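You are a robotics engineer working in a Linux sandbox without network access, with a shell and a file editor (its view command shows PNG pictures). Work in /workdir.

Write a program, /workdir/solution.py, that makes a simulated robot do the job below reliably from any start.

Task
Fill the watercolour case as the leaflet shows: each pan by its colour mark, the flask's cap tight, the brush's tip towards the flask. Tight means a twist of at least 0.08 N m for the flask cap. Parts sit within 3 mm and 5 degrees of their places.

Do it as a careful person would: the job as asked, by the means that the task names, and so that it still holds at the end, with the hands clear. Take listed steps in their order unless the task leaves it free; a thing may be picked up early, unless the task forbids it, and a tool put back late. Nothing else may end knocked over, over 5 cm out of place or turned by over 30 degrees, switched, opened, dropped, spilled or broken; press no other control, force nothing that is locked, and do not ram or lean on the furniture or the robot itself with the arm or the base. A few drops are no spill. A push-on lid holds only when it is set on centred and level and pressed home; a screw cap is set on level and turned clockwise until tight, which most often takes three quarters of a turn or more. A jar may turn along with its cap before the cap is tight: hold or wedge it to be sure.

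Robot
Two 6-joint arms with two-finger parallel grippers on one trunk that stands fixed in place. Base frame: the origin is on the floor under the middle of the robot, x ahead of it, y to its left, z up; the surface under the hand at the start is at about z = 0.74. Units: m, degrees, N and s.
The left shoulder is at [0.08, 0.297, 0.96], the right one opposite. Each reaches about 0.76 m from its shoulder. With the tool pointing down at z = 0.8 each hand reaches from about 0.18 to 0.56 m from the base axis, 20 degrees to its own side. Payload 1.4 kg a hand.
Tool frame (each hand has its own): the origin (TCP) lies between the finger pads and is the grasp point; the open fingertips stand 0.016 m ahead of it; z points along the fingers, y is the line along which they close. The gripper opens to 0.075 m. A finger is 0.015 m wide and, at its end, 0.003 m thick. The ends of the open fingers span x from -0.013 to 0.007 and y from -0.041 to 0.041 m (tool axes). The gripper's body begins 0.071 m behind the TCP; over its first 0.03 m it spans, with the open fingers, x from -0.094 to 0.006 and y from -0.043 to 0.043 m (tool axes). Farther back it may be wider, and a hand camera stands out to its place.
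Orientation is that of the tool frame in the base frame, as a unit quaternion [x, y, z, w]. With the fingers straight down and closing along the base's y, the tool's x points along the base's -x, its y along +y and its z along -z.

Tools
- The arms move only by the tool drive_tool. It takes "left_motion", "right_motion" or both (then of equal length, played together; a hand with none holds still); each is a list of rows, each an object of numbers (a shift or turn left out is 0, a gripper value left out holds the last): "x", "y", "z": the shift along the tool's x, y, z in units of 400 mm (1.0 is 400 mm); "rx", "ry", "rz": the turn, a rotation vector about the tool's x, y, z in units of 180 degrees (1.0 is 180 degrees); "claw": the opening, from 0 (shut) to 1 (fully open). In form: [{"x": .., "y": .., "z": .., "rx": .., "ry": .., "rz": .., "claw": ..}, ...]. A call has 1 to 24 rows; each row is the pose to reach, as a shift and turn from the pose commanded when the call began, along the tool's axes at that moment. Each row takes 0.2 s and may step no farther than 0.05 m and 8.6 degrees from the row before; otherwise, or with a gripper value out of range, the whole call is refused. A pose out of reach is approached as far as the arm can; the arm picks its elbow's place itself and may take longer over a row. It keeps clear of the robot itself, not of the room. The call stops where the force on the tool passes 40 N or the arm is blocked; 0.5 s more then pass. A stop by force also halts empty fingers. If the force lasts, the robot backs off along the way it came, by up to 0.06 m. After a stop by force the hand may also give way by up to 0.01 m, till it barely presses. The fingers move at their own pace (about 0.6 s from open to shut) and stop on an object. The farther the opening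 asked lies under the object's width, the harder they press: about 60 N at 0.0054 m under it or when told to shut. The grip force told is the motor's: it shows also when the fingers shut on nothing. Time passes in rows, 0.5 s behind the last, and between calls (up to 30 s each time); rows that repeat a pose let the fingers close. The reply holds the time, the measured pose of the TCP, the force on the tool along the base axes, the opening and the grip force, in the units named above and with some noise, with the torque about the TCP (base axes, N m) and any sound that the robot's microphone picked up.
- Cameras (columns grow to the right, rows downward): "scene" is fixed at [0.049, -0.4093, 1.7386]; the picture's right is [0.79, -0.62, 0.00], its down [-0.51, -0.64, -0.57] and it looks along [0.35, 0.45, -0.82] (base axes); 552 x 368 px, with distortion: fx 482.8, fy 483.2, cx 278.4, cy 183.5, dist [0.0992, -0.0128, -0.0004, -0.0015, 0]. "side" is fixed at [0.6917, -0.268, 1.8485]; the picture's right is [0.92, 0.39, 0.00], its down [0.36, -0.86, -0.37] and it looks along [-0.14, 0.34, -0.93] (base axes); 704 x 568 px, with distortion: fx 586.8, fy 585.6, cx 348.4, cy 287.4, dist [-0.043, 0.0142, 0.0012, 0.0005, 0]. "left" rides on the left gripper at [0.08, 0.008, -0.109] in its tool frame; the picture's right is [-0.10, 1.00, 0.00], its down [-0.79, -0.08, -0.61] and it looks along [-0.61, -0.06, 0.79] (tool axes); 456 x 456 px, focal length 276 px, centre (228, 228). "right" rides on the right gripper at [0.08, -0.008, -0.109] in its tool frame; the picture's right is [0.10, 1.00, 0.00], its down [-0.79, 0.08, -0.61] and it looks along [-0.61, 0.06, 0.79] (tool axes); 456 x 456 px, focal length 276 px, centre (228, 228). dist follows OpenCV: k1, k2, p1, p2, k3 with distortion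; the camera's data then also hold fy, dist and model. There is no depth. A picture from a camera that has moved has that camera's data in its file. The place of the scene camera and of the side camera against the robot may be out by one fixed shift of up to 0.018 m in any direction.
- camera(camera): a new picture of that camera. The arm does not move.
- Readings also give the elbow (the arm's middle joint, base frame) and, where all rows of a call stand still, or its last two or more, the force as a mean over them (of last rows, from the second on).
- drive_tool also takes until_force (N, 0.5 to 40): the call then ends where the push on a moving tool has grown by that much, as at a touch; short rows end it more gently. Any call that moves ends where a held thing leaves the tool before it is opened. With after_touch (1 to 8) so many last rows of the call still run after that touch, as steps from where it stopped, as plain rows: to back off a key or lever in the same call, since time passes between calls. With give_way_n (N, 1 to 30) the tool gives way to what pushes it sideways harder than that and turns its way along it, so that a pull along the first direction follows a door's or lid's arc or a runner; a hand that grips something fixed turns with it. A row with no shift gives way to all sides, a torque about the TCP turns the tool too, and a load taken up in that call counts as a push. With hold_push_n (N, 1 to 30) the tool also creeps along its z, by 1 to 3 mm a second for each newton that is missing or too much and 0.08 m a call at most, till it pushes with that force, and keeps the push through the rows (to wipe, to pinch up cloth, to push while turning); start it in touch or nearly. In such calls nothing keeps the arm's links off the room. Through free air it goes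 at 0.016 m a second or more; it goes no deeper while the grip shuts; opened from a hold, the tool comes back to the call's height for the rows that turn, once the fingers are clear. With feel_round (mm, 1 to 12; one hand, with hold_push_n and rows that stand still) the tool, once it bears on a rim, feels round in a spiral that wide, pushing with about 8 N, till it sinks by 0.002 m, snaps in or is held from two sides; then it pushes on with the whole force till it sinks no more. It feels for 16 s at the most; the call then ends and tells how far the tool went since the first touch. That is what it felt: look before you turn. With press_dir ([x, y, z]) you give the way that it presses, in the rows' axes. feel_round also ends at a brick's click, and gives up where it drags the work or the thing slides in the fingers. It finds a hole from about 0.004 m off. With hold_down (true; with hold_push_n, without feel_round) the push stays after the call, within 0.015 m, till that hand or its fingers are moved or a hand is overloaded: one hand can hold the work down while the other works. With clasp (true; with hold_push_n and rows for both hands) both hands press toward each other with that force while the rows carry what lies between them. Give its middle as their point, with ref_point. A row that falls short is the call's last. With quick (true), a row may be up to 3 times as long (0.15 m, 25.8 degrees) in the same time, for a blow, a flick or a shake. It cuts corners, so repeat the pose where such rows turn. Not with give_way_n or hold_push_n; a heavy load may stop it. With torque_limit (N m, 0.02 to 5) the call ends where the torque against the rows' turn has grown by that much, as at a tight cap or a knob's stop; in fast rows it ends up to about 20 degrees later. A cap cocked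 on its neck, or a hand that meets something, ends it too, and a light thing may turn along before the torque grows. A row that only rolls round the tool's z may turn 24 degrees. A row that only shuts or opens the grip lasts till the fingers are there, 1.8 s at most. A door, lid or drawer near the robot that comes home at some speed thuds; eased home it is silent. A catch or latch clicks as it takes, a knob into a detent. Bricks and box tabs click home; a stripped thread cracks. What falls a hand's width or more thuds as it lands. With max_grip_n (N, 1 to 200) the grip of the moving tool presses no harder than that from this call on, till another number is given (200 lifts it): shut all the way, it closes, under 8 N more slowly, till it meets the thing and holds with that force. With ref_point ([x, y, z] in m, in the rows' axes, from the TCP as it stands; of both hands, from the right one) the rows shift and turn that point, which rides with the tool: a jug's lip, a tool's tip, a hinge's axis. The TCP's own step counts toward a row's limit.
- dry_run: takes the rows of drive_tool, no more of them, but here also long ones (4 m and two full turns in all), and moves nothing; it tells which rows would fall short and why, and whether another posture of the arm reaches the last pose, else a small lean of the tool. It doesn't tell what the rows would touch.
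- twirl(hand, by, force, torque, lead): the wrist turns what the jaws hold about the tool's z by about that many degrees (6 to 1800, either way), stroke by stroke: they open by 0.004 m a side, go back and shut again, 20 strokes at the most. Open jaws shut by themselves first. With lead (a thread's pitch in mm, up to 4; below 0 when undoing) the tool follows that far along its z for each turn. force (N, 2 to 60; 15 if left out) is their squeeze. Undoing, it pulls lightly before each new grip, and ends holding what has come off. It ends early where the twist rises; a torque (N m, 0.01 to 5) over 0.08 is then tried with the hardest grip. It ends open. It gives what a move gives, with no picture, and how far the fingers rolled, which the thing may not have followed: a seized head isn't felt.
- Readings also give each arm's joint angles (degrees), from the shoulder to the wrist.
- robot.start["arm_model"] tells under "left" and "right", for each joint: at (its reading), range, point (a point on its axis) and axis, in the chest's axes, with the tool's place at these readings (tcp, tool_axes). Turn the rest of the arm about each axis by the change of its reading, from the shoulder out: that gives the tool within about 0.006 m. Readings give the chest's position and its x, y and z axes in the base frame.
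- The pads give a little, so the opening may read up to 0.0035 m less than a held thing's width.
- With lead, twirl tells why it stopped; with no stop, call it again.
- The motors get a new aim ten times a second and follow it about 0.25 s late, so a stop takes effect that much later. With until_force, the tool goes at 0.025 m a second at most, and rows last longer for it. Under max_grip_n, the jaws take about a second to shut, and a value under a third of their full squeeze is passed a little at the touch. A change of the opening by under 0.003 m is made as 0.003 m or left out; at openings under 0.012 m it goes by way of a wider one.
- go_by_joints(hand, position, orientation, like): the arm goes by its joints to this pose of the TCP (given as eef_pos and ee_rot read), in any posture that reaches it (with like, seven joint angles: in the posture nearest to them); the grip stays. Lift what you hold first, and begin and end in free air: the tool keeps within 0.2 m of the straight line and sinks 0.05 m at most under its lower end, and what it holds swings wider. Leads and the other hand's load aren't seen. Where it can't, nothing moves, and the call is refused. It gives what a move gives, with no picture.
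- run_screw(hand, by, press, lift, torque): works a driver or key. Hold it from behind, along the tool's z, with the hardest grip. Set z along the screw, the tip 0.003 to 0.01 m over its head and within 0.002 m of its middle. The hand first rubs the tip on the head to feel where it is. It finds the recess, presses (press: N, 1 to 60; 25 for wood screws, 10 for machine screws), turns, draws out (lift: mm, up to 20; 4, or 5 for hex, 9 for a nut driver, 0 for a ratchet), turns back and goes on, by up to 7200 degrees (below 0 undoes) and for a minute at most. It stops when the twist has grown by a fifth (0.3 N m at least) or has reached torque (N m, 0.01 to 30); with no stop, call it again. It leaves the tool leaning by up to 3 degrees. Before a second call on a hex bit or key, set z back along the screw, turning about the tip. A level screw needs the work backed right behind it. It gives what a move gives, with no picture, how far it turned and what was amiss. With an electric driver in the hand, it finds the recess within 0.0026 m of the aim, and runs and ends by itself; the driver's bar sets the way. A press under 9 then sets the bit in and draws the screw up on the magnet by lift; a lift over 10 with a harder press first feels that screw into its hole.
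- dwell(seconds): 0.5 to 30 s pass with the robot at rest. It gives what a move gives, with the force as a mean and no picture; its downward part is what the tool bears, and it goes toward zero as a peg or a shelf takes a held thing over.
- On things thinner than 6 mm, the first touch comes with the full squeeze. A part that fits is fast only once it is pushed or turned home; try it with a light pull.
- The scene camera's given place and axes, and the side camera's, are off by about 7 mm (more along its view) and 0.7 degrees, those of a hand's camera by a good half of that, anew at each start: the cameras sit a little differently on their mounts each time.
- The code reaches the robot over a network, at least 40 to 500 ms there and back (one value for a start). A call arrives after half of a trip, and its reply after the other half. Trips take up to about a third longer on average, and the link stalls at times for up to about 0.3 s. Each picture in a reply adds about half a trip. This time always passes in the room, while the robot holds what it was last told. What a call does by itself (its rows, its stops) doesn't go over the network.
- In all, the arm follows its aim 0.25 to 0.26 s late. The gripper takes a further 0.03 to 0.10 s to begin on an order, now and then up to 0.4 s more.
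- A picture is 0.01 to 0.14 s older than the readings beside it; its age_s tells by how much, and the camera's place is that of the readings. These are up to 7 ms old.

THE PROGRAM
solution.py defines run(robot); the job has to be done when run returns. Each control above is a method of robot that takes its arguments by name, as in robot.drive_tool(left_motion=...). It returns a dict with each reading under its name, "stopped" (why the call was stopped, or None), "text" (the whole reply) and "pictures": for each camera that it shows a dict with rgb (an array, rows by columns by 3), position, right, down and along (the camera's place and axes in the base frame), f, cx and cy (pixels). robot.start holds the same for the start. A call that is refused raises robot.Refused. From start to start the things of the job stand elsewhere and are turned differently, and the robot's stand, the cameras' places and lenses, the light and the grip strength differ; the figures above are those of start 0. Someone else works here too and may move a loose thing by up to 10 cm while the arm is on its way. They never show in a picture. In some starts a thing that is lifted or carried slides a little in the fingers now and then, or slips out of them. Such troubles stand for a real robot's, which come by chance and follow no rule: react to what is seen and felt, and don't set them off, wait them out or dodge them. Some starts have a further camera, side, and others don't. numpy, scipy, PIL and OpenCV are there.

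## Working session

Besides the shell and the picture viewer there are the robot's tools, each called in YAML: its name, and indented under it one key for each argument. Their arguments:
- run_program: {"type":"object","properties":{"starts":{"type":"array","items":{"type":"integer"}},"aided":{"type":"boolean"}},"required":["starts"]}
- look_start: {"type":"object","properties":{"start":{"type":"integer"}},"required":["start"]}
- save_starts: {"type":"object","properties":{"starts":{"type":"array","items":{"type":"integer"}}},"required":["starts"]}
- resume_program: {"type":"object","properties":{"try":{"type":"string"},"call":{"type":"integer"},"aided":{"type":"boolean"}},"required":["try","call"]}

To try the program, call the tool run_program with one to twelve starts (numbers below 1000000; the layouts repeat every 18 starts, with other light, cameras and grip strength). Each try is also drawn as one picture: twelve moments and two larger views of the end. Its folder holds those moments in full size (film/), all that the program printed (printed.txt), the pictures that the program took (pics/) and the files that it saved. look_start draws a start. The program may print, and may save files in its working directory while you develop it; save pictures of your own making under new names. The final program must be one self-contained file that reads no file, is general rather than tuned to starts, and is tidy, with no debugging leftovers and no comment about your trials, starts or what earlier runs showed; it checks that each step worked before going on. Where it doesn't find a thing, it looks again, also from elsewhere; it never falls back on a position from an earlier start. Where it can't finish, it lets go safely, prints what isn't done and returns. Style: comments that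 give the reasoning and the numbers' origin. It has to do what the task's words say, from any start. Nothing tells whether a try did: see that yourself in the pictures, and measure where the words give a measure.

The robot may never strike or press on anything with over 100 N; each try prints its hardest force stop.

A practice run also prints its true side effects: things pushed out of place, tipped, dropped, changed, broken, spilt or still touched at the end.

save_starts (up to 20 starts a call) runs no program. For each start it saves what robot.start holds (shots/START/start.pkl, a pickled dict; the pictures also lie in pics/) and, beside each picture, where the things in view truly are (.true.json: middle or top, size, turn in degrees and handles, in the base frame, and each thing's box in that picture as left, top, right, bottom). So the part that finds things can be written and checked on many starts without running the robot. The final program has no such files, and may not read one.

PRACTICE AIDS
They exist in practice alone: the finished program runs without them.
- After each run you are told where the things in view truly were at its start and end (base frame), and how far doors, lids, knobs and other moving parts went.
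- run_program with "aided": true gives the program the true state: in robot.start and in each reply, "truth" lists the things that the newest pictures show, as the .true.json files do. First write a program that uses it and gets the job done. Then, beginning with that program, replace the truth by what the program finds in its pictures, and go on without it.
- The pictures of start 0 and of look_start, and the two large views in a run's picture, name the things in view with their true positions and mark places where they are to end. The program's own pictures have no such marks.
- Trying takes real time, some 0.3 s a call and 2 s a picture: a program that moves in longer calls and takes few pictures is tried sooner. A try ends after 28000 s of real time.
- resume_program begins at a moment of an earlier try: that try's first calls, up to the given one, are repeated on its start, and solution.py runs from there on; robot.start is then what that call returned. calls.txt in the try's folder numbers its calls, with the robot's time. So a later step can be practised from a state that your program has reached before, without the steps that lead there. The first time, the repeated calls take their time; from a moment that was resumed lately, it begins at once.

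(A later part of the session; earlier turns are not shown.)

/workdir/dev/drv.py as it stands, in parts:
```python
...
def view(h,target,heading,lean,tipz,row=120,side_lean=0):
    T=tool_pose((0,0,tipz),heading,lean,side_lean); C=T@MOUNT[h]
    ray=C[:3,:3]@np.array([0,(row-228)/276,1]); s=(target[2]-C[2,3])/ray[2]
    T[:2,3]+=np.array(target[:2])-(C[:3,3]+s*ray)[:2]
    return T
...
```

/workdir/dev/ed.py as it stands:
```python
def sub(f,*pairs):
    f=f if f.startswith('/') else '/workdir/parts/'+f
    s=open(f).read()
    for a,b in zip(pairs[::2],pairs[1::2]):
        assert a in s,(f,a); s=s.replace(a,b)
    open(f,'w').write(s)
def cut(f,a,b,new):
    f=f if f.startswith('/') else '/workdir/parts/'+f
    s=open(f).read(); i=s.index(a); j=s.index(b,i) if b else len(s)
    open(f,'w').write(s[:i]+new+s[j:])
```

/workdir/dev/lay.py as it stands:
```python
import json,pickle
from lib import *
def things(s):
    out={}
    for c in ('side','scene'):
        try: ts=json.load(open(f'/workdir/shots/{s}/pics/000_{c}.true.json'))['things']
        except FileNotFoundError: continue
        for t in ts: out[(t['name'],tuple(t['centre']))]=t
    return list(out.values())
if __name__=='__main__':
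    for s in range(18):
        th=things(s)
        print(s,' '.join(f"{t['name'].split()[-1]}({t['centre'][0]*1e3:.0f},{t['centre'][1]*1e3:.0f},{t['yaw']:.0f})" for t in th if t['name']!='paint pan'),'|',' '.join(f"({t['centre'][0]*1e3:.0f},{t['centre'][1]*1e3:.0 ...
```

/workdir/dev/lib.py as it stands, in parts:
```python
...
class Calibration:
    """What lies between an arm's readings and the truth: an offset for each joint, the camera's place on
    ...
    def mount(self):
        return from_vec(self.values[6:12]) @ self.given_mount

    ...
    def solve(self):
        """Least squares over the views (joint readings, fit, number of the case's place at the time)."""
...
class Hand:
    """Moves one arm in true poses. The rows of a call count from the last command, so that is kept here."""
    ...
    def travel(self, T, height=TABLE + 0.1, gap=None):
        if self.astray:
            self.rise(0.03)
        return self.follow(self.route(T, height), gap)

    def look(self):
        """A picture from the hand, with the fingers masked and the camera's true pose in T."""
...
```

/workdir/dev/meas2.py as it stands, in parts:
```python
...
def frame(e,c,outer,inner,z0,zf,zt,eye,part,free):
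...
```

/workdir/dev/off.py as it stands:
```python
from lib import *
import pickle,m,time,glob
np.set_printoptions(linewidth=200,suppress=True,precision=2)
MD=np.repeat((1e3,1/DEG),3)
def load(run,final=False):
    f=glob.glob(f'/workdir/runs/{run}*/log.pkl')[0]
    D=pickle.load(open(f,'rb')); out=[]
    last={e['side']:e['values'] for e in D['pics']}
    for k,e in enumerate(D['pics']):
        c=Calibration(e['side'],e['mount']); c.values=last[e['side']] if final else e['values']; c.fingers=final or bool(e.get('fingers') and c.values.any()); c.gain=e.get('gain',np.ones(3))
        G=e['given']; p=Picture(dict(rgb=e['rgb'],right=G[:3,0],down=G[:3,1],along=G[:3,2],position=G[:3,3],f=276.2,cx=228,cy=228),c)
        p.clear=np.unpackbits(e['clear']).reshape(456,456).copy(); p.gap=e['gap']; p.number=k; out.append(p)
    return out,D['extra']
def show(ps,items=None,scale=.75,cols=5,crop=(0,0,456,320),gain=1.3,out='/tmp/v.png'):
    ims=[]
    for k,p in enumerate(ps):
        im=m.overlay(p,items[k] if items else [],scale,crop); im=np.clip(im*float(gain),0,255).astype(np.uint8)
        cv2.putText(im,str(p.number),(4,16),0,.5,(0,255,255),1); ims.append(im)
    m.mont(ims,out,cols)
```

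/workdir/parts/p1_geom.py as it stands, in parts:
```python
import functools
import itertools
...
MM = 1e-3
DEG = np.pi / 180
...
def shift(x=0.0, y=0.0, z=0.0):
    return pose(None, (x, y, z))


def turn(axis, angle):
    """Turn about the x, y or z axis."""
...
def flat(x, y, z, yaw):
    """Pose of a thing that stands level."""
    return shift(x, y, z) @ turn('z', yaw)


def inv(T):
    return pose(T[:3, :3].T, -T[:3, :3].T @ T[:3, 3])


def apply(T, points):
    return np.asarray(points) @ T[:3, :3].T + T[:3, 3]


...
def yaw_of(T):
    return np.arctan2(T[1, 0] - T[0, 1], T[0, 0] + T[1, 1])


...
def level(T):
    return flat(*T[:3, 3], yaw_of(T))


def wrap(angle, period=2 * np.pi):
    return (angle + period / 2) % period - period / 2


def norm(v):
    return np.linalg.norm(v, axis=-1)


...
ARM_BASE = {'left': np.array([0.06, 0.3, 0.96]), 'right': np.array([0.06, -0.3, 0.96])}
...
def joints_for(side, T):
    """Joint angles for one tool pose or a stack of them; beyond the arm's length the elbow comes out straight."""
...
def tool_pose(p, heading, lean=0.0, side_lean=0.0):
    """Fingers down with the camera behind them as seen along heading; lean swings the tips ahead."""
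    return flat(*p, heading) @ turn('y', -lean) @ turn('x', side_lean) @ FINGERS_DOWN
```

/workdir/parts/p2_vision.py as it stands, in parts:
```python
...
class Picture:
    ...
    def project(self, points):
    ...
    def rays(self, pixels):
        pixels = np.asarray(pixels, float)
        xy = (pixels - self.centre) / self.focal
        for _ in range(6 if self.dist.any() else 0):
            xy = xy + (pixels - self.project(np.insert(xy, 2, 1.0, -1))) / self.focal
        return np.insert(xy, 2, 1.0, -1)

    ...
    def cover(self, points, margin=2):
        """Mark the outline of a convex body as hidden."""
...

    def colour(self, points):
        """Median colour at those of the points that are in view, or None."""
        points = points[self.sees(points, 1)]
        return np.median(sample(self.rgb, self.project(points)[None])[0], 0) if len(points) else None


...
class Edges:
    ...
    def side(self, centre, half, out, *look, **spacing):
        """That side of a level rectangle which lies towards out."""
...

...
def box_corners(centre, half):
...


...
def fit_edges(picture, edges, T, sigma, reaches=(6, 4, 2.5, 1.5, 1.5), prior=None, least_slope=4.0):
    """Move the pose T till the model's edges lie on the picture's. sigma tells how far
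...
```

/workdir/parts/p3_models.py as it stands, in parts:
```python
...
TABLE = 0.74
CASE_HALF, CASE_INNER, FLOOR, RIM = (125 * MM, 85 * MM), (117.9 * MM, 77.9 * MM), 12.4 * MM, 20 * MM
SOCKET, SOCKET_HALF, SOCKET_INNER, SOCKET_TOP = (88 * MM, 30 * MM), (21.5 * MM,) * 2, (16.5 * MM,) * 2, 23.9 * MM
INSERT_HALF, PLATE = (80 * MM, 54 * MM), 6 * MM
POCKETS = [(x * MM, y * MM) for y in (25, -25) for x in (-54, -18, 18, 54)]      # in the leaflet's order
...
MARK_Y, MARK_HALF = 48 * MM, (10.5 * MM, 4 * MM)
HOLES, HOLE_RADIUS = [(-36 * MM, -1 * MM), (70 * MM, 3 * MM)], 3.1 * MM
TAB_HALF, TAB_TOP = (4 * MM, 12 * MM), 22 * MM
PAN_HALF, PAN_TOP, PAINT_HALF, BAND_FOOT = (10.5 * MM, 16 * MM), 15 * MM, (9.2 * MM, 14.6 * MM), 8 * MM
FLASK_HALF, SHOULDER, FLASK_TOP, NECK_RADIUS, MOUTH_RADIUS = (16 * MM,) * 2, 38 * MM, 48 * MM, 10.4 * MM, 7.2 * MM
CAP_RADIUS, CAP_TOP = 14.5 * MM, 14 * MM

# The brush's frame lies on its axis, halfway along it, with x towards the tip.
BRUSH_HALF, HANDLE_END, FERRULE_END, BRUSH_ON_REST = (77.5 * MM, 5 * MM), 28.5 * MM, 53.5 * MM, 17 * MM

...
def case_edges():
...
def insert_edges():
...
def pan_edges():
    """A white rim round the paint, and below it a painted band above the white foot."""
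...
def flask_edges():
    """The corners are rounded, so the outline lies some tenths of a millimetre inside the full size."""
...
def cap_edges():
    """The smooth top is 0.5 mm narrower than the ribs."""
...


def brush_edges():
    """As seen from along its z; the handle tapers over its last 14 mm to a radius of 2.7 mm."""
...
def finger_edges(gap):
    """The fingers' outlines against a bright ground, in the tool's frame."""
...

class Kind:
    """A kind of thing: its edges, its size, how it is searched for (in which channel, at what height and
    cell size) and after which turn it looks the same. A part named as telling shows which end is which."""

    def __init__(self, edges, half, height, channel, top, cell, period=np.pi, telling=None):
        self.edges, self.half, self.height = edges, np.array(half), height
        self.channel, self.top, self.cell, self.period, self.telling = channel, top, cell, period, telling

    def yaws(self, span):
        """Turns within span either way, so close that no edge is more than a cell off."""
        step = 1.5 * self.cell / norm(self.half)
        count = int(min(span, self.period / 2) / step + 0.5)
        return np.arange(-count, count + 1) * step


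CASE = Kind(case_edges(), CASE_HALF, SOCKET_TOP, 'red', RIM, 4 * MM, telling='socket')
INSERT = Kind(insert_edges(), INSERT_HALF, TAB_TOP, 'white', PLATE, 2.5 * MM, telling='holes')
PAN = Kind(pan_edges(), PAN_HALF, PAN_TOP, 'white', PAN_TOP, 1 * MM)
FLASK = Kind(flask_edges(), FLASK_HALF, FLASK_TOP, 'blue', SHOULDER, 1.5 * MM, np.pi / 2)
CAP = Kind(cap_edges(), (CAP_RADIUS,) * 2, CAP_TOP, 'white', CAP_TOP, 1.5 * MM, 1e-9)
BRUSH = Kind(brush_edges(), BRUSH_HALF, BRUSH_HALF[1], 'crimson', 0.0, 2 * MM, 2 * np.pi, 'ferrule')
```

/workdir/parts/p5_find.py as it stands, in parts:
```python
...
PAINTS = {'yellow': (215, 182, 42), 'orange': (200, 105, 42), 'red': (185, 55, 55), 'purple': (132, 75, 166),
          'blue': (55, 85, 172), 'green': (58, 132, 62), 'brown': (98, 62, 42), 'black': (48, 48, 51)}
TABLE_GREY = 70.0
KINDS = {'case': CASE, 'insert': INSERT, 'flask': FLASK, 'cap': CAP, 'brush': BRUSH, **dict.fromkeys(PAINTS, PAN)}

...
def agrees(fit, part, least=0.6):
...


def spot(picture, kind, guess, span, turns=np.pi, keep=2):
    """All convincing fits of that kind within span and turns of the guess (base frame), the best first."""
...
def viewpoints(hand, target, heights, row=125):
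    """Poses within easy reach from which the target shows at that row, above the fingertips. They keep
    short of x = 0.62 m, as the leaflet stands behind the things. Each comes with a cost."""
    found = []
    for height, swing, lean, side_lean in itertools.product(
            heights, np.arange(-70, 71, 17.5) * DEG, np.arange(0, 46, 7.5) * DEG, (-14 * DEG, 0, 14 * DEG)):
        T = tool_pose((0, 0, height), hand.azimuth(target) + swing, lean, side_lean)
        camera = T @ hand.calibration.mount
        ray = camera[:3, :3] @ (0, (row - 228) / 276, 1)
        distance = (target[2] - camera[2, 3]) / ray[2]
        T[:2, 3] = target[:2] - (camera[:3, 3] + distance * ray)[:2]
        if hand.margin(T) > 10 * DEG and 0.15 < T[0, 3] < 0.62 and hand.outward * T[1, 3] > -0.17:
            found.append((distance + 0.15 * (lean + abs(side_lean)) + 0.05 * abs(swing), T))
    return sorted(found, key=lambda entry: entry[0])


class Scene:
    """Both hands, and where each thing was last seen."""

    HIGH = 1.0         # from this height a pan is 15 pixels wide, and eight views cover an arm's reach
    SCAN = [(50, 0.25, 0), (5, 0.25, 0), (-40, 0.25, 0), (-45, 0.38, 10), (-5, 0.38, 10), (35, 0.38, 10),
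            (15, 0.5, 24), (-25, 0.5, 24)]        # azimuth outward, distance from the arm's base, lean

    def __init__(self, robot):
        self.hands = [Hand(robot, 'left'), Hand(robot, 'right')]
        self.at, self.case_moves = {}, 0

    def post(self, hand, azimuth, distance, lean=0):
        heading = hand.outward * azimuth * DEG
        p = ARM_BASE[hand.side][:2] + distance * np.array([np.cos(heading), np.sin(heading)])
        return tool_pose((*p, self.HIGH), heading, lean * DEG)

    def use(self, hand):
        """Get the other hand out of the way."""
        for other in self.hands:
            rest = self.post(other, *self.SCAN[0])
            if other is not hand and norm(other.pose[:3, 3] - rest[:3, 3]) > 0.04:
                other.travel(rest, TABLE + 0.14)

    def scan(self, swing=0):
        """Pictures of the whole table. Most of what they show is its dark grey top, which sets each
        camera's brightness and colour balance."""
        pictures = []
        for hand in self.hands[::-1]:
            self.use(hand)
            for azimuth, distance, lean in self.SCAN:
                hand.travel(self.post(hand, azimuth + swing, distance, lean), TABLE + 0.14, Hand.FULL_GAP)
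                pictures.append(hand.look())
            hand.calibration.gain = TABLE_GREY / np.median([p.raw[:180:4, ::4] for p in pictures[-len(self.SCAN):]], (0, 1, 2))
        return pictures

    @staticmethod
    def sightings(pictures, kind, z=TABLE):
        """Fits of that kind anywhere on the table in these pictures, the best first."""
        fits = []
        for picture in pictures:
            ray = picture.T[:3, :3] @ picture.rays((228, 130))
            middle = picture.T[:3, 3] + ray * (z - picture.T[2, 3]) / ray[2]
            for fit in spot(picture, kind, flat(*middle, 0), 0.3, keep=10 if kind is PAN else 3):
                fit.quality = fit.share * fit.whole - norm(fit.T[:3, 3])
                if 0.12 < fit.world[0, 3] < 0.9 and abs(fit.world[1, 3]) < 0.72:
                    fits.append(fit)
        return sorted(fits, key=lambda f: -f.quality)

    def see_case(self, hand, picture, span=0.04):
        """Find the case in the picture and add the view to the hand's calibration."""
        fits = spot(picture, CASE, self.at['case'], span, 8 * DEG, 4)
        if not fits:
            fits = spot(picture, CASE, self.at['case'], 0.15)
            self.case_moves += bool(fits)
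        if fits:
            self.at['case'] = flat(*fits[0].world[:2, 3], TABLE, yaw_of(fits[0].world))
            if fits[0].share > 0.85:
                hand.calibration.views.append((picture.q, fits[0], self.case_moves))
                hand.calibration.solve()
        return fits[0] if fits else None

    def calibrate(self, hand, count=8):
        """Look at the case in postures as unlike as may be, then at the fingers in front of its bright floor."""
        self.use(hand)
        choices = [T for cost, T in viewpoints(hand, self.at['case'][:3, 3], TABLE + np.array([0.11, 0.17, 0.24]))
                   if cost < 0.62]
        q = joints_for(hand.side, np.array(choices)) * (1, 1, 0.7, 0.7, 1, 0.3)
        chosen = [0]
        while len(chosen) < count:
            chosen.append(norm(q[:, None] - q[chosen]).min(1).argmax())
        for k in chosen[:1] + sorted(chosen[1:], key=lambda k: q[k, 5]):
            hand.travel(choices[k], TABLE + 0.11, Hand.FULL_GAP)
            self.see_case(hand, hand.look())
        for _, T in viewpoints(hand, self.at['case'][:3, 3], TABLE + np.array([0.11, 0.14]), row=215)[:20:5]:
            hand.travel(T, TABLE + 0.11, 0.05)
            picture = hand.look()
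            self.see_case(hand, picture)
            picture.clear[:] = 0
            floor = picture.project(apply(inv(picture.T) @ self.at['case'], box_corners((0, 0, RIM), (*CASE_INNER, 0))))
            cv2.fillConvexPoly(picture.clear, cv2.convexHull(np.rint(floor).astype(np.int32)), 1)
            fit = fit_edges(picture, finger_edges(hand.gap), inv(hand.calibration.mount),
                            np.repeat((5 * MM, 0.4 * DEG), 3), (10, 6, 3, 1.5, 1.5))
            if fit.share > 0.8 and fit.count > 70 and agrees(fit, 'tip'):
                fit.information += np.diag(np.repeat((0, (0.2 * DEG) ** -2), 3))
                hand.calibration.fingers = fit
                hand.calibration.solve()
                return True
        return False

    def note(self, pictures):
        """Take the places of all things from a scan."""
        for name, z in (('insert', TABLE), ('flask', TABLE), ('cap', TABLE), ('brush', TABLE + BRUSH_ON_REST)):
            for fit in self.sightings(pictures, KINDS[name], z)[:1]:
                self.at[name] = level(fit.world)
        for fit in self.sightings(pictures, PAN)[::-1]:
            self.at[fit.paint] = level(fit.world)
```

```bash
cd /workdir/dev && python - <<'EOF'
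from ed import *
sub('p1_geom.py','import functools','import copy\nimport functools')
sub('p2_vision.py','''    def colour(self, points):''','''    def without(self, bodies):
        """The same picture with these convex bodies (corners in the base frame) marked as hidden."""
        other, back = copy.copy(self), inv(self.T)
        other.clear = self.clear.copy()
        for corners in bodies:
            if apply(back, corners)[:, 2].min() > 0.02:
                other.cover(apply(back, corners))
        return other

    def colour(self, points):''')
sub('p3_models.py','''HOLES, HOLE_RADIUS''','''INSERT_PLACE = shift(-30 * MM, 18 * MM, FLOOR)            # where its holes lie over the pins
HOLES, HOLE_RADIUS''',
'''BRUSH_HALF, HANDLE_END''','''BRUSH_PLACE, CRADLES = shift(-17.2 * MM, -58 * MM, 25 * MM), (-54.5 * MM, 11.7 * MM)
BRUSH_HALF, HANDLE_END''')
cut('p3_models.py','class Kind:',None,'''class Kind:
    """A kind of thing: its edges, its size, the boxes that fingers must keep off, how it is searched for
    (in which channel, at what height and cell size) and after which turn it looks the same. A part named
    as telling shows which end is which."""

    def __init__(self, edges, half, height, solids, channel, top, cell, period=np.pi, telling=None):
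        self.edges, self.half, self.height = edges, np.array(half), height
        self.solids = solids or [((0, 0, height / 2), (*half, height / 2))]
        self.channel, self.top, self.cell, self.period, self.telling = channel, top, cell, period, telling
        ticks = [np.linspace(-h, h, 2 + int(h / (6 * MM))) for h in half]
        self.footprint = np.array(list(itertools.product(*ticks, [0.0])))

    def yaws(self, span):
        """Turns within span either way, so close that no edge is more than a cell off."""
        step = 1.5 * self.cell / norm(self.half)
        count = int(min(span, self.period / 2) / step + 0.5)
        return np.arange(-count, count + 1) * step


CASE_SOLIDS = (case_edges().boxes + [((x, BRUSH_PLACE[1, 3], 18 * MM), (3 * MM, 8 * MM, 6.3 * MM)) for x in CRADLES]
               + [(apply(INSERT_PLACE, (*hole, 6 * MM)), (2.6 * MM, 2.6 * MM, 6 * MM)) for hole in HOLES])
TAB_SOLID = ((0, 0, (TAB_TOP + PLATE) / 2), (*TAB_HALF, (TAB_TOP - PLATE) / 2))
# The brush's rest, in the frame of the brush that lies on it: a plate and two notched blocks.
REST_SOLIDS = [(np.array(centre) * MM, np.array(half) * MM) for centre, half in (
    ((-8, 0, -14.5), (45, 16, 2.5)), ((-41, 0, -7), (3, 9, 6)), ((25, 0, -7), (3, 9, 6)))]

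CASE = Kind(case_edges(), CASE_HALF, SOCKET_TOP, CASE_SOLIDS, 'red', RIM, 4 * MM, telling='socket')
INSERT = Kind(insert_edges(), INSERT_HALF, PLATE, [TAB_SOLID], 'white', PLATE, 2.5 * MM, telling='holes')
PAN = Kind(pan_edges(), PAN_HALF, PAN_TOP, None, 'white', PAN_TOP, 1 * MM)
FLASK = Kind(flask_edges(), FLASK_HALF, FLASK_TOP, None, 'blue', SHOULDER, 1.5 * MM, np.pi / 2)
CAP = Kind(cap_edges(), (CAP_RADIUS,) * 2, CAP_TOP, None, 'white', CAP_TOP, 1.5 * MM, 1e-9)
BRUSH = Kind(brush_edges(), BRUSH_HALF, BRUSH_HALF[1], [((0, 0, 0), (*BRUSH_HALF, BRUSH_HALF[1]))],
             'crimson', 0.0, 2 * MM, 2 * np.pi, 'ferrule')
REST = Kind(None, (53 * MM, 16 * MM), 0.0, REST_SOLIDS, None, None, None)
''')
sub('p5_find.py',"'brush': BRUSH, **dict","'brush': BRUSH, 'rest': REST,\n         **dict",
"np.arange(0, 46, 7.5) * DEG","np.arange(0, 38, 7.5) * DEG")
cut('p5_find.py','class Scene:',None,'''class Scene:
    """Both hands, and where each thing was last seen."""

    HIGH = 1.0         # from this height a pan is 15 pixels wide, and eight views cover an arm's reach
    SCAN = [(50, 0.25, 0), (5, 0.25, 0), (-40, 0.25, 0), (-45, 0.38, 10), (-5, 0.38, 10), (35, 0.38, 10),
            (15, 0.5, 24), (-25, 0.5, 24)]        # azimuth outward, distance from the arm's base, lean

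    def __init__(self, robot):
        self.hands = [Hand(robot, 'left'), Hand(robot, 'right')]
        self.at, self.case_moves = {}, 0
        self.placed = set()          # the things that sit in their places, and so go where the case goes
        self.places = {'insert': INSERT_PLACE, **{name: INSERT_PLACE @ shift(*xy) for name, xy in zip(PAINTS, POCKETS)},
                       'flask': shift(*SOCKET, FLOOR), 'cap': shift(*SOCKET, FLOOR + CAP_SEAT), 'brush': BRUSH_PLACE}

    def set_case(self, T):
        self.at['case'] = level(T)
        self.at.update({name: self.at['case'] @ self.places[name] for name in self.placed})

    def bodies(self, *but):
        """Corners of what may hide the case or the insert."""
        found = []
        for name, T in self.at.items():
            kind = KINDS[name]
            if name not in (*but, 'case', 'rest'):
                found += [apply(T, box_corners(*solid)) for solid in kind.solids]
                found += [apply(T, box_corners((0, 0, PLATE / 2), (*kind.half, PLATE / 2)))] * (kind is INSERT)
        return found

    def post(self, hand, azimuth, distance, lean=0):
        heading = hand.outward * azimuth * DEG
        p = ARM_BASE[hand.side][:2] + distance * np.array([np.cos(heading), np.sin(heading)])
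        return tool_pose((*p, self.HIGH), heading, lean * DEG)

    def use(self, hand):
        """Get the other hand out of the way."""
        for other in self.hands:
            rest = self.post(other, *self.SCAN[0])
            if other is not hand and norm(other.pose[:3, 3] - rest[:3, 3]) > 0.04:
                other.travel(rest, TABLE + 0.14)

    def nearer(self, name):
        return min(self.hands, key=lambda hand: norm(self.at[name][:2, 3] - ARM_BASE[hand.side][:2]))

    def scan(self, swing=0):
        """Pictures of the whole table. Most of what they show is its dark grey top, which sets each
        camera's brightness and colour balance."""
        pictures = []
        for hand in self.hands[::-1]:
            self.use(hand)
            for azimuth, distance, lean in self.SCAN:
                hand.travel(self.post(hand, azimuth + swing, distance, lean), TABLE + 0.14, Hand.FULL_GAP)
                pictures.append(hand.look())
            own = [picture.raw[:180:4, ::4] for picture in pictures[-len(self.SCAN):]]
            hand.calibration.gain = TABLE_GREY / np.median(own, (0, 1, 2))
        return pictures

    @staticmethod
    def sightings(pictures, kind, z=TABLE):
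        """Fits of that kind anywhere on the table in these pictures, the best first."""
        fits = []
        for picture in pictures:
            ray = picture.T[:3, :3] @ picture.rays((228, 130))
            middle = picture.T[:3, 3] + ray * (z - picture.T[2, 3]) / ray[2]
            for fit in spot(picture, kind, flat(*middle, 0), 0.3, keep=10 if kind is PAN else 3):
                fit.quality = fit.share * fit.whole - norm(fit.T[:3, 3])
                if 0.12 < fit.world[0, 3] < 0.9 and abs(fit.world[1, 3]) < 0.72:
                    fits.append(fit)
        return sorted(fits, key=lambda f: -f.quality)

    def note(self, pictures, names):
        """Take the places of these things from a scan; those that it doesn't show are forgotten."""
        for name in names:
            self.at.pop(name, None)
        for name in ('case', 'insert', 'flask', 'cap', 'brush'):
            if name in names:
                fits = self.sightings(pictures, KINDS[name], TABLE + BRUSH_ON_REST * (name == 'brush'))
                for fit in [fit for fit in fits if not self.taken(name, fit)][:1]:
                    self.at[name] = level(fit.world)
        if 'brush' in self.at:
            self.at.setdefault('rest', self.at['brush'])
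        wanted = [name for name in PAINTS if name in names]
        if wanted:
            groups = []          # the sightings of one pan each
            for fit in self.sightings(pictures, PAN):
                same = [group for group in groups if norm(group[0].world[:2, 3] - fit.world[:2, 3]) < 0.022]
                if same:
                    same[0].append(fit)
                elif not self.taken(wanted[0], fit):
                    groups.append([fit])
            # Glare makes a paint look like another in one view or two, but no two pans have the same.
            cost = np.array([[np.mean(np.sort([fit.unlike[name] for fit in group])[:2]) for name in wanted]
                             for group in groups]).reshape(-1, len(wanted))
            quality = np.array([group[0].quality for group in groups])[:, None]
            for k, n in zip(*linear_sum_assignment(np.minimum(cost, 5) - 3 * quality)):
                if cost[k, n] < 3.5:
                    self.at[wanted[n]] = level(groups[k][0].world)

    def taken(self, name, fit):
        """Whether another small thing is known to be where this fit is."""
        return any(norm(T[:2, 3] - fit.world[:2, 3]) < 0.015 for other, T in self.at.items()
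                   if other != name and KINDS[other] in (PAN, FLASK, CAP))

    def see_case(self, picture, span=0.04):
        """Find the case in the picture, also where it has been pushed aside."""
        fits = spot(picture.without(self.bodies()), CASE, self.at['case'], span, 8 * DEG, 4)
        if not fits:
            fits = spot(picture, CASE, self.at['case'], 0.15)
            self.case_moves += bool(fits)
        if fits:
            self.set_case(flat(*fits[0].world[:2, 3], TABLE, yaw_of(fits[0].world)))
        return fits[0] if fits else None

    def view_case(self, hand):
        """A look at the whole case."""
        self.use(hand)
        for _, T in viewpoints(hand, self.at['case'][:3, 3], TABLE + np.array([0.17, 0.24]))[:40:13]:
            hand.travel(T, gap=Hand.FULL_GAP)
            if self.see_case(hand.look()):
                return True
        return False

    def learn_from_case(self, hand, picture):
        fit = self.see_case(picture)
        if fit and fit.share > 0.8:
            hand.calibration.views.append((picture.q, fit, self.case_moves))
            hand.calibration.solve()
            self.set_case(flat(*(picture.T @ fit.T)[:2, 3], TABLE, yaw_of(picture.T @ fit.T)))

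    def calibrate(self, count):
        """Each hand looks at the case in postures as unlike as may be. The nearer one goes first and
        tells the other where the case is, as no view shows an offset of the first joint."""
        first = self.nearer('case')
        for hand in sorted(self.hands, key=lambda hand: hand is not first):
            self.use(hand)
            if hand is not first:
                hand.calibration.anchors[self.case_moves] = self.at['case']
            views = viewpoints(hand, self.at['case'][:3, 3], TABLE + np.array([0.11, 0.17, 0.24]))
            choices = [T for cost, T in views if cost < views[0][0] + 0.2]
            q = joints_for(hand.side, np.array(choices)) * (1, 1, 0.7, 0.7, 1, 0.3)
            chosen = [0]
            while len(chosen) < count:
                chosen.append(norm(q[:, None] - q[chosen]).min(1).argmax())
            for k in chosen[:1] + sorted(chosen[1:], key=lambda k: q[k, 5]):
                hand.travel(choices[k], gap=Hand.FULL_GAP)
                self.learn_from_case(hand, hand.look())
            self.see_fingers(hand)

    def see_fingers(self, hand, gap=0.035):
        """The dark fingers show best in front of the case's bright floor; they tell where the camera sits."""
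        outline = box_corners((0, 0, RIM), (*CASE_INNER, 0))

        def spill(T):
            """How far the fingers reach beyond the floor, as the camera sees it."""
            eye, points = (apply(inv(self.at['case']) @ T, p) for p in (hand.calibration.mount[:3, 3], finger_edges(gap).points))
            behind = eye + (points - eye) * (RIM - eye[2]) / (points - eye)[:, 2:]
            return (abs(behind[:, :2]) - CASE_INNER).max()

        views = viewpoints(hand, self.at['case'][:3, 3], TABLE + np.array([0.1, 0.13, 0.17]), row=235)
        for _, T in sorted(views, key=lambda view: view[0] + 10 * max(spill(view[1]), -0.02))[:12:4]:
            hand.travel(T, gap=gap)
            picture = hand.look()
            picture.clear[:] = 0
            floor = picture.project(apply(inv(picture.T) @ self.at['case'], outline))
            cv2.fillConvexPoly(picture.clear, cv2.convexHull(np.rint(floor).astype(np.int32)), 1)
            fit = fit_edges(picture, finger_edges(hand.gap), inv(hand.calibration.mount),
                            np.repeat((5 * MM, 0.4 * DEG), 3), (10, 6, 3, 1.5, 1.5))
            if fit.share > 0.8 and fit.count > 70 and agrees(fit, 'tip'):
                fit.information += np.diag(np.repeat((0, (0.2 * DEG) ** -2), 3))
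                hand.calibration.fingers = fit
                hand.calibration.solve()
                return

    def survey(self):
        """Find everything, and learn the arms' errors on the way."""
        names = [name for name in KINDS if name != 'rest']
        for swing in (0, 20, -20):
            pictures = self.scan(swing)
            if 'case' not in self.at:
                self.note(pictures, ['case'])
            if 'case' in self.at:
                if not all(hand.calibration.views for hand in self.hands):
                    self.calibrate(7)
                self.note(pictures, [name for name in names if name not in self.at])
            if all(name in self.at for name in names):
                break

    def see(self, picture, name, span, turns):
        """Update the place of a loose thing from this picture."""
        kind = KINDS[name]
        fits = spot(picture, kind, level(self.at[name]), span, turns, 2 + int(span / 0.02))
        if kind is PAN:
            fits = [fit for fit in fits if fit.unlike[name] < min(fit.unlike.values()) + 1.2]
        for fit in fits:
            if span < 0.03 or not self.taken(name, fit):
                self.at[name] = level(fit.world)
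                return True
        return False

    def search(self, hand, name):
        """Look for a thing that is no longer where it was: from above that place, then everywhere."""
        for _, T in viewpoints(hand, self.at[name][:3, 3], TABLE + np.array([0.17, 0.22]))[:30:20]:
            hand.travel(T, gap=Hand.FULL_GAP)
            if self.see(hand.look(), name, 0.16, np.pi):
                return True
        for swing in (0, 20):
            self.note(self.scan(swing), [name])
            if name in self.at:
                return True
        return False
''')
sub('p3_models.py',"CAP_RADIUS, CAP_TOP = 14.5 * MM, 14 * MM","CAP_RADIUS, CAP_TOP, CAP_SEAT = 14.5 * MM, 14 * MM, 38 * MM")
EOF
cat > ../parts/p6_plan.py <<'EOF'


# ---------------------------------------------------------------- choosing grasps, free spots and ways

FINGERTIP, TIP_HALF = 16 * MM, 6 * MM        # the tips' flat ends lie this far ahead of the TCP


def grasp_pose(tips, heading, lean):
    """The tool with the middle of its pads over the point tips, and its lowest corner at that point's height."""
    T = tool_pose((0, 0, 0), heading, lean)
    T[:2, 3] = tips[:2] - 11 * MM * T[:2, 2]
    T[2, 3] = tips[2] + FINGERTIP * np.cos(lean) + TIP_HALF * abs(np.sin(lean))
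    return T


class Grasps:
    """Ways to hold a kind of thing, as tool poses in its frame. The fingers always close square on its
    sides, but they may lean in their own plane, which adds reach at the cost of a flatter view."""

    def __init__(self, options, leans=range(-10, 41, 5)):
        rows = [(grasp_pose(np.array(tips) * MM, heading * DEG, lean * DEG), roll * DEG, width * MM, lean,
                 cost + (lean / 22) ** 2 + (roll / 40) ** 2) for tips, heading, width, cost, roll in options for lean in leans]
        self.upright, rolls, self.width, self.lean, self.cost = map(np.array, zip(*rows))
        self.taken = np.array([turn('x', roll) for roll in rolls]) @ self.upright     # a round handle can be taken from aside


def square_options(height, half, long_cost=0.0):
    return [((0, 0, height), heading, 2 * half[heading % 180 == 0] / MM, long_cost * (heading % 180 == 0), 0)
            for heading in (0, 90, 180, 270)]


WALL_MIDDLE, WALL = np.add(CASE_HALF, CASE_INNER) / 2 / MM, (CASE_HALF[0] - CASE_INNER[0]) / MM
GRASPS = {
    # A pan's foot goes 6 mm into its pocket, the flask's 11.5 mm into its socket.
    PAN: Grasps(square_options(5.5, PAN_HALF, 0.3)),
    FLASK: Grasps(square_options(18, FLASK_HALF)),
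    INSERT: Grasps(square_options(PLATE / MM + 2.5, TAB_HALF, 1.0)),
    CAP: Grasps([((0, 0, 3.5), heading, 2 * CAP_RADIUS / MM, 0, 0) for heading in range(0, 360, 30)]),
    # Between the notches of the rest and of the cradles, or by the ferrule where that is nearer.
    BRUSH: Grasps([((x, 0, -depth), heading, 10, (x > 20) + (depth < 6), roll) for x in (-14, -4, 6, 47) for depth in (7, 4.5)
                   for heading in (0, 180) for roll in range(-60, 61, 10)], range(-10, 41, 10)),
    # The case is dragged by a wall, best near the wall's middle.
    CASE: Grasps([((*xy, FLOOR / MM + 1.5), heading + back, WALL, (norm(xy) / 110) ** 2, 0) for s in (1, -1) for back in (0, 180)
                  for heading, spots in ((0, [(x, s * WALL_MIDDLE[1]) for x in range(-100, 101, 25)]),
                                         (90, [(s * WALL_MIDDLE[0], y) for y in range(-60, 61, 30)])) for xy in spots]),
}


@functools.cache
def gripper_points(gap):
    """Points on the fingers, the gripper's body and the camera, and the extra room that each should have."""
    fingers = []
    for z in (16, 12, 8, 4, 0, -5, -10, -16, -24, -34, -46, -60):
        far, thick = np.interp(-z, (-16, 15, 71), (-6, -36, -88)), np.interp(-z, (-16, 1, 19, 43, 71), (3, 5.7, 10.6, 20, 32))
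        for share in np.linspace(0, 1, 7):
            fingers += [(6 + share * (far - 6), s * (gap / MM / 2 + out), z) for s in (1, -1) for out in (0, thick + share * (3 - thick))]
    body = list(itertools.product(np.linspace(-94, 6, 6), np.linspace(-43, 43, 5), (-71, -101)))
    camera = list(itertools.product((52, 80, 108), (-30, 0, 30), (-88, -110, -135)))
    return np.array(fingers + body + camera) * MM, np.r_[np.zeros(len(fingers)), np.full(len(body + camera), 6 * MM)]


def strain(hand, T):
    """A cost for tool poses that grows near the joints' limits and is endless beyond them or across the middle."""
    margin = hand.margin(T)
    allowed = (margin > 2.5 * DEG) & (hand.outward * T[..., 1, 3] > -0.19)
    return np.where(allowed, (np.maximum(0, 28 * DEG - margin) / (14 * DEG)) ** 2, np.inf)


def room(poses, half, points):
    """For each level pose of a rectangle, its distance from the nearest of the points."""
    local = np.einsum('pji,pnj->pni', poses[:, :2, :2], points[None, :, :2] - poses[:, None, :2, 3])
    return norm(np.maximum(abs(local) - half, 0)).min(1)


def slide(start, end, late=0.0):
    """Level poses from start to end; the turn begins only after the share late of the way."""
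    way, angle = end[:3, 3] - start[:3, 3], wrap(yaw_of(end) - yaw_of(start))
    shares = np.linspace(0, 1, 3 + int((norm(way) + 0.15 * abs(angle)) / 0.012))
    return np.array([flat(*start[:3, 3] + way * min(1, share / (1 - late / 2)),
                          yaw_of(start) + angle * max(0, (share - late) / (1 - late))) for share in shares])


class Hold:
    """A way to take a thing: the tool's pose in its frame as it is taken and as it is to be put down at goal."""

    def __init__(self, name, hand, grasps, k, goal, cost):
        self.name, self.kind, self.hand, self.goal, self.cost = name, KINDS[name], hand, goal, cost
        self.taken, self.grasp, self.width = grasps.taken[k], grasps.upright[k], grasps.width[k]
        self.opening = self.width + 7 * MM          # 3.5 mm a side frees the thing and spares its neighbours

    @property
    def pose(self):
        """Where the held thing is."""
        return self.hand.pose @ inv(self.grasp)


class Planner(Scene):
    """What can be reached, and what is in the way."""

    SMALL = (PAN, FLASK, CAP)          # these can be set aside
    STEEPEST = {INSERT: 25, PAN: 25, FLASK: 25, CAP: 0, BRUSH: 35}      # lean for putting in; the wrist twirls about z

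    def clearance(self, T, gap, but):
        """Least distance of the gripper from the table and the things, leaving out the one named."""
        points, extra = gripper_points(round(gap, 3))
        points = apply(T, points)
        least = (points[:, 2] - TABLE + 3 * MM - extra).min()
        for name, at in self.at.items():
            if name != but and norm(at[:2, 3] - T[:2, 3]) < 0.3:
                local = apply(inv(at), points)
                for centre, half in KINDS[name].solids:
                    least = min(least, (norm(np.maximum(abs(local - centre) - half, 0)) - extra).min())
        return least

    def variants(self, name):
        """The thing's place in the case, in each of the turns at which it fits."""
        count = {PAN: 2, FLASK: 4, CAP: 12}.get(KINDS[name], 1)
        return np.array([self.places[name] @ turn('z', 2 * np.pi * k / count) for k in range(count)])

    def costs(self, hand, name, goals, final):
        """For each grasp the cost of taking the thing, and for each goal and grasp that of putting it there."""
        grasps = GRASPS[KINDS[name]]
        usable = abs(grasps.lean) <= (self.STEEPEST[KINDS[name]] if final else 90)
        putting = (1 + final) * strain(hand, goals[..., None, :, :] @ grasps.upright) + grasps.cost
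        return strain(hand, self.at[name] @ grasps.taken), np.where(usable, putting, np.inf)

    def plan(self, name, goals, final, goal_costs=0.0):
        """The best Hold that takes the thing from where it is to one of the goals, or None."""
        grasps, best = GRASPS[KINDS[name]], None
        total = np.array([sum(self.costs(hand, name, goals, final)) + np.reshape(goal_costs, (-1, 1)) for hand in self.hands])
        for flat_index in np.argsort(total, None)[:600]:
            h, g, k = np.unravel_index(flat_index, total.shape)
            if total[h, g, k] >= (best.cost if best else np.inf):
                break
            hold = Hold(name, self.hands[h], grasps, k, goals[g], total[h, g, k])
            gap = min(self.clearance(self.at[name] @ hold.taken, hold.opening, name),
                      self.clearance(hold.goal @ hold.grasp, hold.opening, name))
            hold.cost += max(0, 5 * MM - gap) / (2 * MM)
            if gap > 1 * MM and (best is None or hold.cost < best.cost):
                best = hold
        return best

    def footprints(self, but=()):
        return {name: apply(T, KINDS[name].footprint) for name, T in self.at.items() if name not in (*but, *self.placed)}

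    def blockers(self, name, poses, margin):
        """The things nearer than margin to this one in any of these poses, and nearer than they are now."""
        half, now = KINDS[name].half, self.at[name][None]
        return [other for other, points in self.footprints([name]).items()
                if room(poses, half, points).min() < (margin if KINDS[other] in self.SMALL
                                                      else min(margin / 2, 0.7 * room(now, half, points)[0]))]

    def toll(self, blockers):
        """Setting a small thing aside takes a while; the others stay where they are."""
        return sum(1.0 if KINDS[name] in self.SMALL else 50.0 for name in blockers)

    def free_spots(self, name, keep_off):
        """Poses on the table within easy reach, with room for the fingers all round, and the cost of each."""
        kind, now = KINDS[name], self.at[name]
        z = TABLE + BRUSH_HALF[1] * (kind is BRUSH)
        turns = (0,) if kind is CAP else np.arange(0, 360 if kind.telling else 180, 30) * DEG
        spots = np.array([flat(x, y, z, yaw) for x in np.arange(0.29, 0.54, 0.04) for y in np.arange(-0.52, 0.53, 0.04) for yaw in turns])
        fixed = [points for other, points in self.footprints([name]).items() if kind is not INSERT or KINDS[other] not in self.SMALL]
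        space = room(spots, kind.half, np.concatenate(fixed + keep_off))
        near_edge = (spots[:, 0, 3] - abs(spots[:, 0, :2]) @ kind.half) < 0.24        # the table may begin there
        cost = 3 * norm(spots[:, :2, 3] - now[:2, 3]) + 40 * np.maximum(0, 0.04 - space) + np.where(near_edge, np.inf, 0)
        if kind is INSERT:
            cost += sum(room(spots, kind.half, points) < 0.02 for other, points in self.footprints().items() if KINDS[other] in self.SMALL)
        use = (space > 0.018) & np.isfinite(cost)
        return spots[use], cost[use]

    def ease(self, name, spots):
        """For each spot, the cost of going on from there into the case."""
        grasps, goals = GRASPS[KINDS[name]], self.at['case'] @ self.variants(name)
        return np.min([(strain(hand, spots[:, None] @ grasps.taken) + self.costs(hand, name, goals, True)[1].min(0)).min(1)
                       for hand in self.hands], 0)

    def work_cost(self, cases):
        """For each pose of the case, how hard the steps that remain would be."""
        total = np.zeros(len(cases))
        for name in self.places.keys() & self.at.keys() - self.placed:
            goals = cases[:, None] @ self.variants(name)[:1 if name == 'cap' else None]
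            costs = [self.costs(hand, name, goals, True) for hand in self.hands]
            direct = np.min([(taking + putting).min((1, 2)) for taking, putting in costs], 0)
            afresh = np.min([putting.min((1, 2)) for _, putting in costs], 0)
            weight = 0.4 if name in PAINTS else 1.0
            total += weight * np.minimum(np.minimum(direct, afresh + (8 if name == 'brush' else 3)), 40)
        return total

    def case_route(self):
        """The way to a place where both arms work on the case with their fingers about upright, and what
        stands in that way; None if it is well enough where it is."""
        now = self.at['case']
        ends = np.array([flat(x, y, TABLE, yaw_of(now) + angle * DEG) for x in (0.36, 0.39, 0.42) for y in (-0.08, -0.05, -0.02, 0.01, 0.04)
                         for angle in range(-100, 101, 10)])
        ends = ends[ends[:, 0, 3] - abs(ends[:, 0, :2]) @ CASE_HALF > 0.225]       # a corner may overhang a little
        cost = self.work_cost(ends) + np.array([abs(wrap(yaw_of(end) - yaw_of(now))) for end in ends])
        farthest = max(0.70, now[0, 3] + abs(now[0, :2]) @ CASE_HALF + 2 * MM)      # the leaflet stands behind
        best = (self.work_cost(now[None])[0] - 1.5, None, [])
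        for k in np.argsort(cost):
            for late in (0.0, 0.5) if cost[k] < best[0] else ():
                way = slide(now, ends[k], late)
                blockers = self.blockers('case', way, 0.02)
                total = cost[k] + self.toll(blockers) + 0.1 * late
                if total < best[0] and (way[:, 0, 3] + abs(way[:, 0, :2]) @ CASE_HALF).max() < farthest:
                    best = (total, way, blockers)
        return best[1:]

    def case_handle(self, way):
        """The Hold on a wall with which the case gets farthest along the way, and how far that is."""
        grasps, options = GRASPS[CASE], []
        for hand in self.hands:
            strains = strain(hand, way[:, None] @ grasps.taken)
            counts = np.cumprod(np.isfinite(strains), 0).sum(0)
            options += [(grasps.cost[k] + 0.5 * strains[:count, k].mean() + 0.5 * strains[0, k] - 8 * count / len(way), hand, k, count)
                        for k, count in enumerate(counts) if count > 1]
        for cost, hand, k, count in sorted(options, key=lambda option: option[0]):
            hold = Hold('case', hand, grasps, k, way[count - 1], cost)
            hold.opening = 0.022
            if self.clearance(way[0] @ hold.taken, hold.opening + 4 * MM, 'case') > 3 * MM and self.wall_free(hold):
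                return hold, way[:count]
        return None, None

    @staticmethod
    def wall_free(hold):
        """Whether the fingers miss the socket, the cradles and the other walls."""
        points = apply(hold.taken, gripper_points(round(hold.opening, 3))[0])
        return all(norm(np.maximum(abs(points - centre) - half, 0)).min() > 3 * MM for centre, half in CASE.solids)
EOF
sh build.sh; cat > t14.py <<'EOF'
from off import *
import lay,sys
class FH(Hand):
    def __init__(s,side):
        s.side=side; s.outward=1 if side=='left' else -1; s.calibration=Calibration(side,np.eye(4))
def fake(s,cls=Planner):
    import lib
    H=lib.Hand; lib.Hand=lambda r,side: FH(side); p=cls(None); lib.Hand=H
    pans=iter(PAINTS)
    for t in lay.things(s):
        n=t['name'].split()[-1]
        if n=='rest': continue
        if n=='pan': n=next(pans)
        p.at[n]=flat(*t['centre'][:2],TABLE+(.017 if n=='brush' else 0),t['yaw']*DEG)
    p.at['rest']=p.at['brush']; return p
def f(T): return f'({T[0,3]*1e3:.0f},{T[1,3]*1e3:.0f},{yaw_of(T)/DEG:.0f})'
def lean(T): return np.degrees(np.arccos(-T[2,2]))
if __name__=='__main__':
  for s in range(18):
    p=fake(s); t=time.time(); way,bl=p.case_route(); dt=time.time()-t
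    h,w=p.case_handle(way)
    out=f'{s} {f(way[0])}->{f(way[-1])} {dt:.1f}s wc {p.work_cost(way[-1:])[0]:.1f} {bl} drag {h.hand.side[0]} {len(w)}/{len(way)} l{lean(h.taken):.0f} |'
    p.set_case(way[-1])
    for n in p.places:
        if n in bl: out+=' '+n[:3]+':-'
        else:
            h=p.plan(n,p.at['case']@p.variants(n),True)
            out+=f' {n[:3]}:'+(f'{h.hand.side[0]}{lean(h.taken):.0f}/{h.cost:.0f}' if h else 'X')
        p.placed.add(n); p.set_case(way[-1])
    print(out)
EOF
python t14.py
```

```text
0 (559,84,-81)->(390,10,-51) 0.7s wc 7.2 ['green'] drag l 24/24 l0 | ins:X yel:r10/0 ora:l0/0 red:l0/0 pur:r5/0 blu:l0/0 gre:- bro:r0/0 bla:l0/0 fla:r10/0 cap:X bru:r31/2
1 (503,-53,-90)->(390,-50,-50) 0.7s wc 0.3 ['orange', 'blue', 'green'] drag r 21/21 l0 | ins:l5/0 yel:r10/1 ora:- red:l0/0 pur:r5/0 blu:- gre:- bro:r0/0 bla:l0/0 fla:r0/0 cap:r0/2 bru:r10/1
2 (708,-102,19)->(390,-80,29) 1.2s wc 8.9 ['orange', 'blue', 'green'] drag r 31/31 l25 | ins:X yel:r0/0 ora:- red:l15/1 pur:r5/0 blu:- gre:- bro:r5/0 bla:l10/0 fla:r25/2 cap:r0/2 bru:r40/4
3 (524,94,-94)->(420,40,-94) 1.0s wc 3.6 ['yellow', 'flask'] drag l 12/12 l0 | ins:X yel:- ora:l0/0 red:l5/0 pur:r10/0 blu:l0/0 gre:r15/1 bro:l10/1 bla:l0/0 fla:- cap:r0/2 bru:r14/1
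4 (594,-59,-8)->(360,-80,2) 0.4s wc 5.1 ['orange'] drag r 24/24 l10 | ins:X yel:r0/0 ora:- red:l5/0 pur:r0/0 blu:l0/0 gre:r20/3 bro:r0/0 bla:l15/0 fla:r0/0 cap:r0/2 bru:r44/3
5 (490,-80,-90)->(390,-20,-130) 0.4s wc 3.2 [] drag r 21/21 l0 | ins:l20/2 yel:r10/0 ora:r5/0 red:l10/0 pur:r0/0 blu:l0/0 gre:r5/0 bro:r5/0 bla:l0/0 fla:r15/0 cap:r0/2 bru:r20/2
6 (642,50,161)->(360,40,-179) 1.3s wc 3.9 ['blue', 'green'] drag l 30/30 l0 | ins:X yel:r5/0 ora:l0/0 red:l0/0 pur:r0/0 blu:- gre:- bro:r0/0 bla:l0/0 fla:r0/0 cap:r0/1 bru:r14/2
7 (605,9,163)->(360,40,173) 0.4s wc 3.7 [] drag r 25/25 l15 | ins:X yel:r5/0 ora:l0/0 red:l0/0 pur:r0/0 blu:l0/0 gre:r5/0 bro:r5/0 bla:l0/0 fla:r5/0 cap:r0/2 bru:r22/2Traceback (most recent call last):
  File "/workdir/dev/t14.py", line 21, in <module>
    h,w=p.case_handle(way)
        ~~~~~~~~~~~~~^^^^^
  File "/workdir/dev/lib.py", line 1291, in case_handle
    strains = strain(hand, way[:, None] @ grasps.taken)
                           ~~~^^^^^^^^^
TypeError: 'NoneType' object is not subscriptable
```

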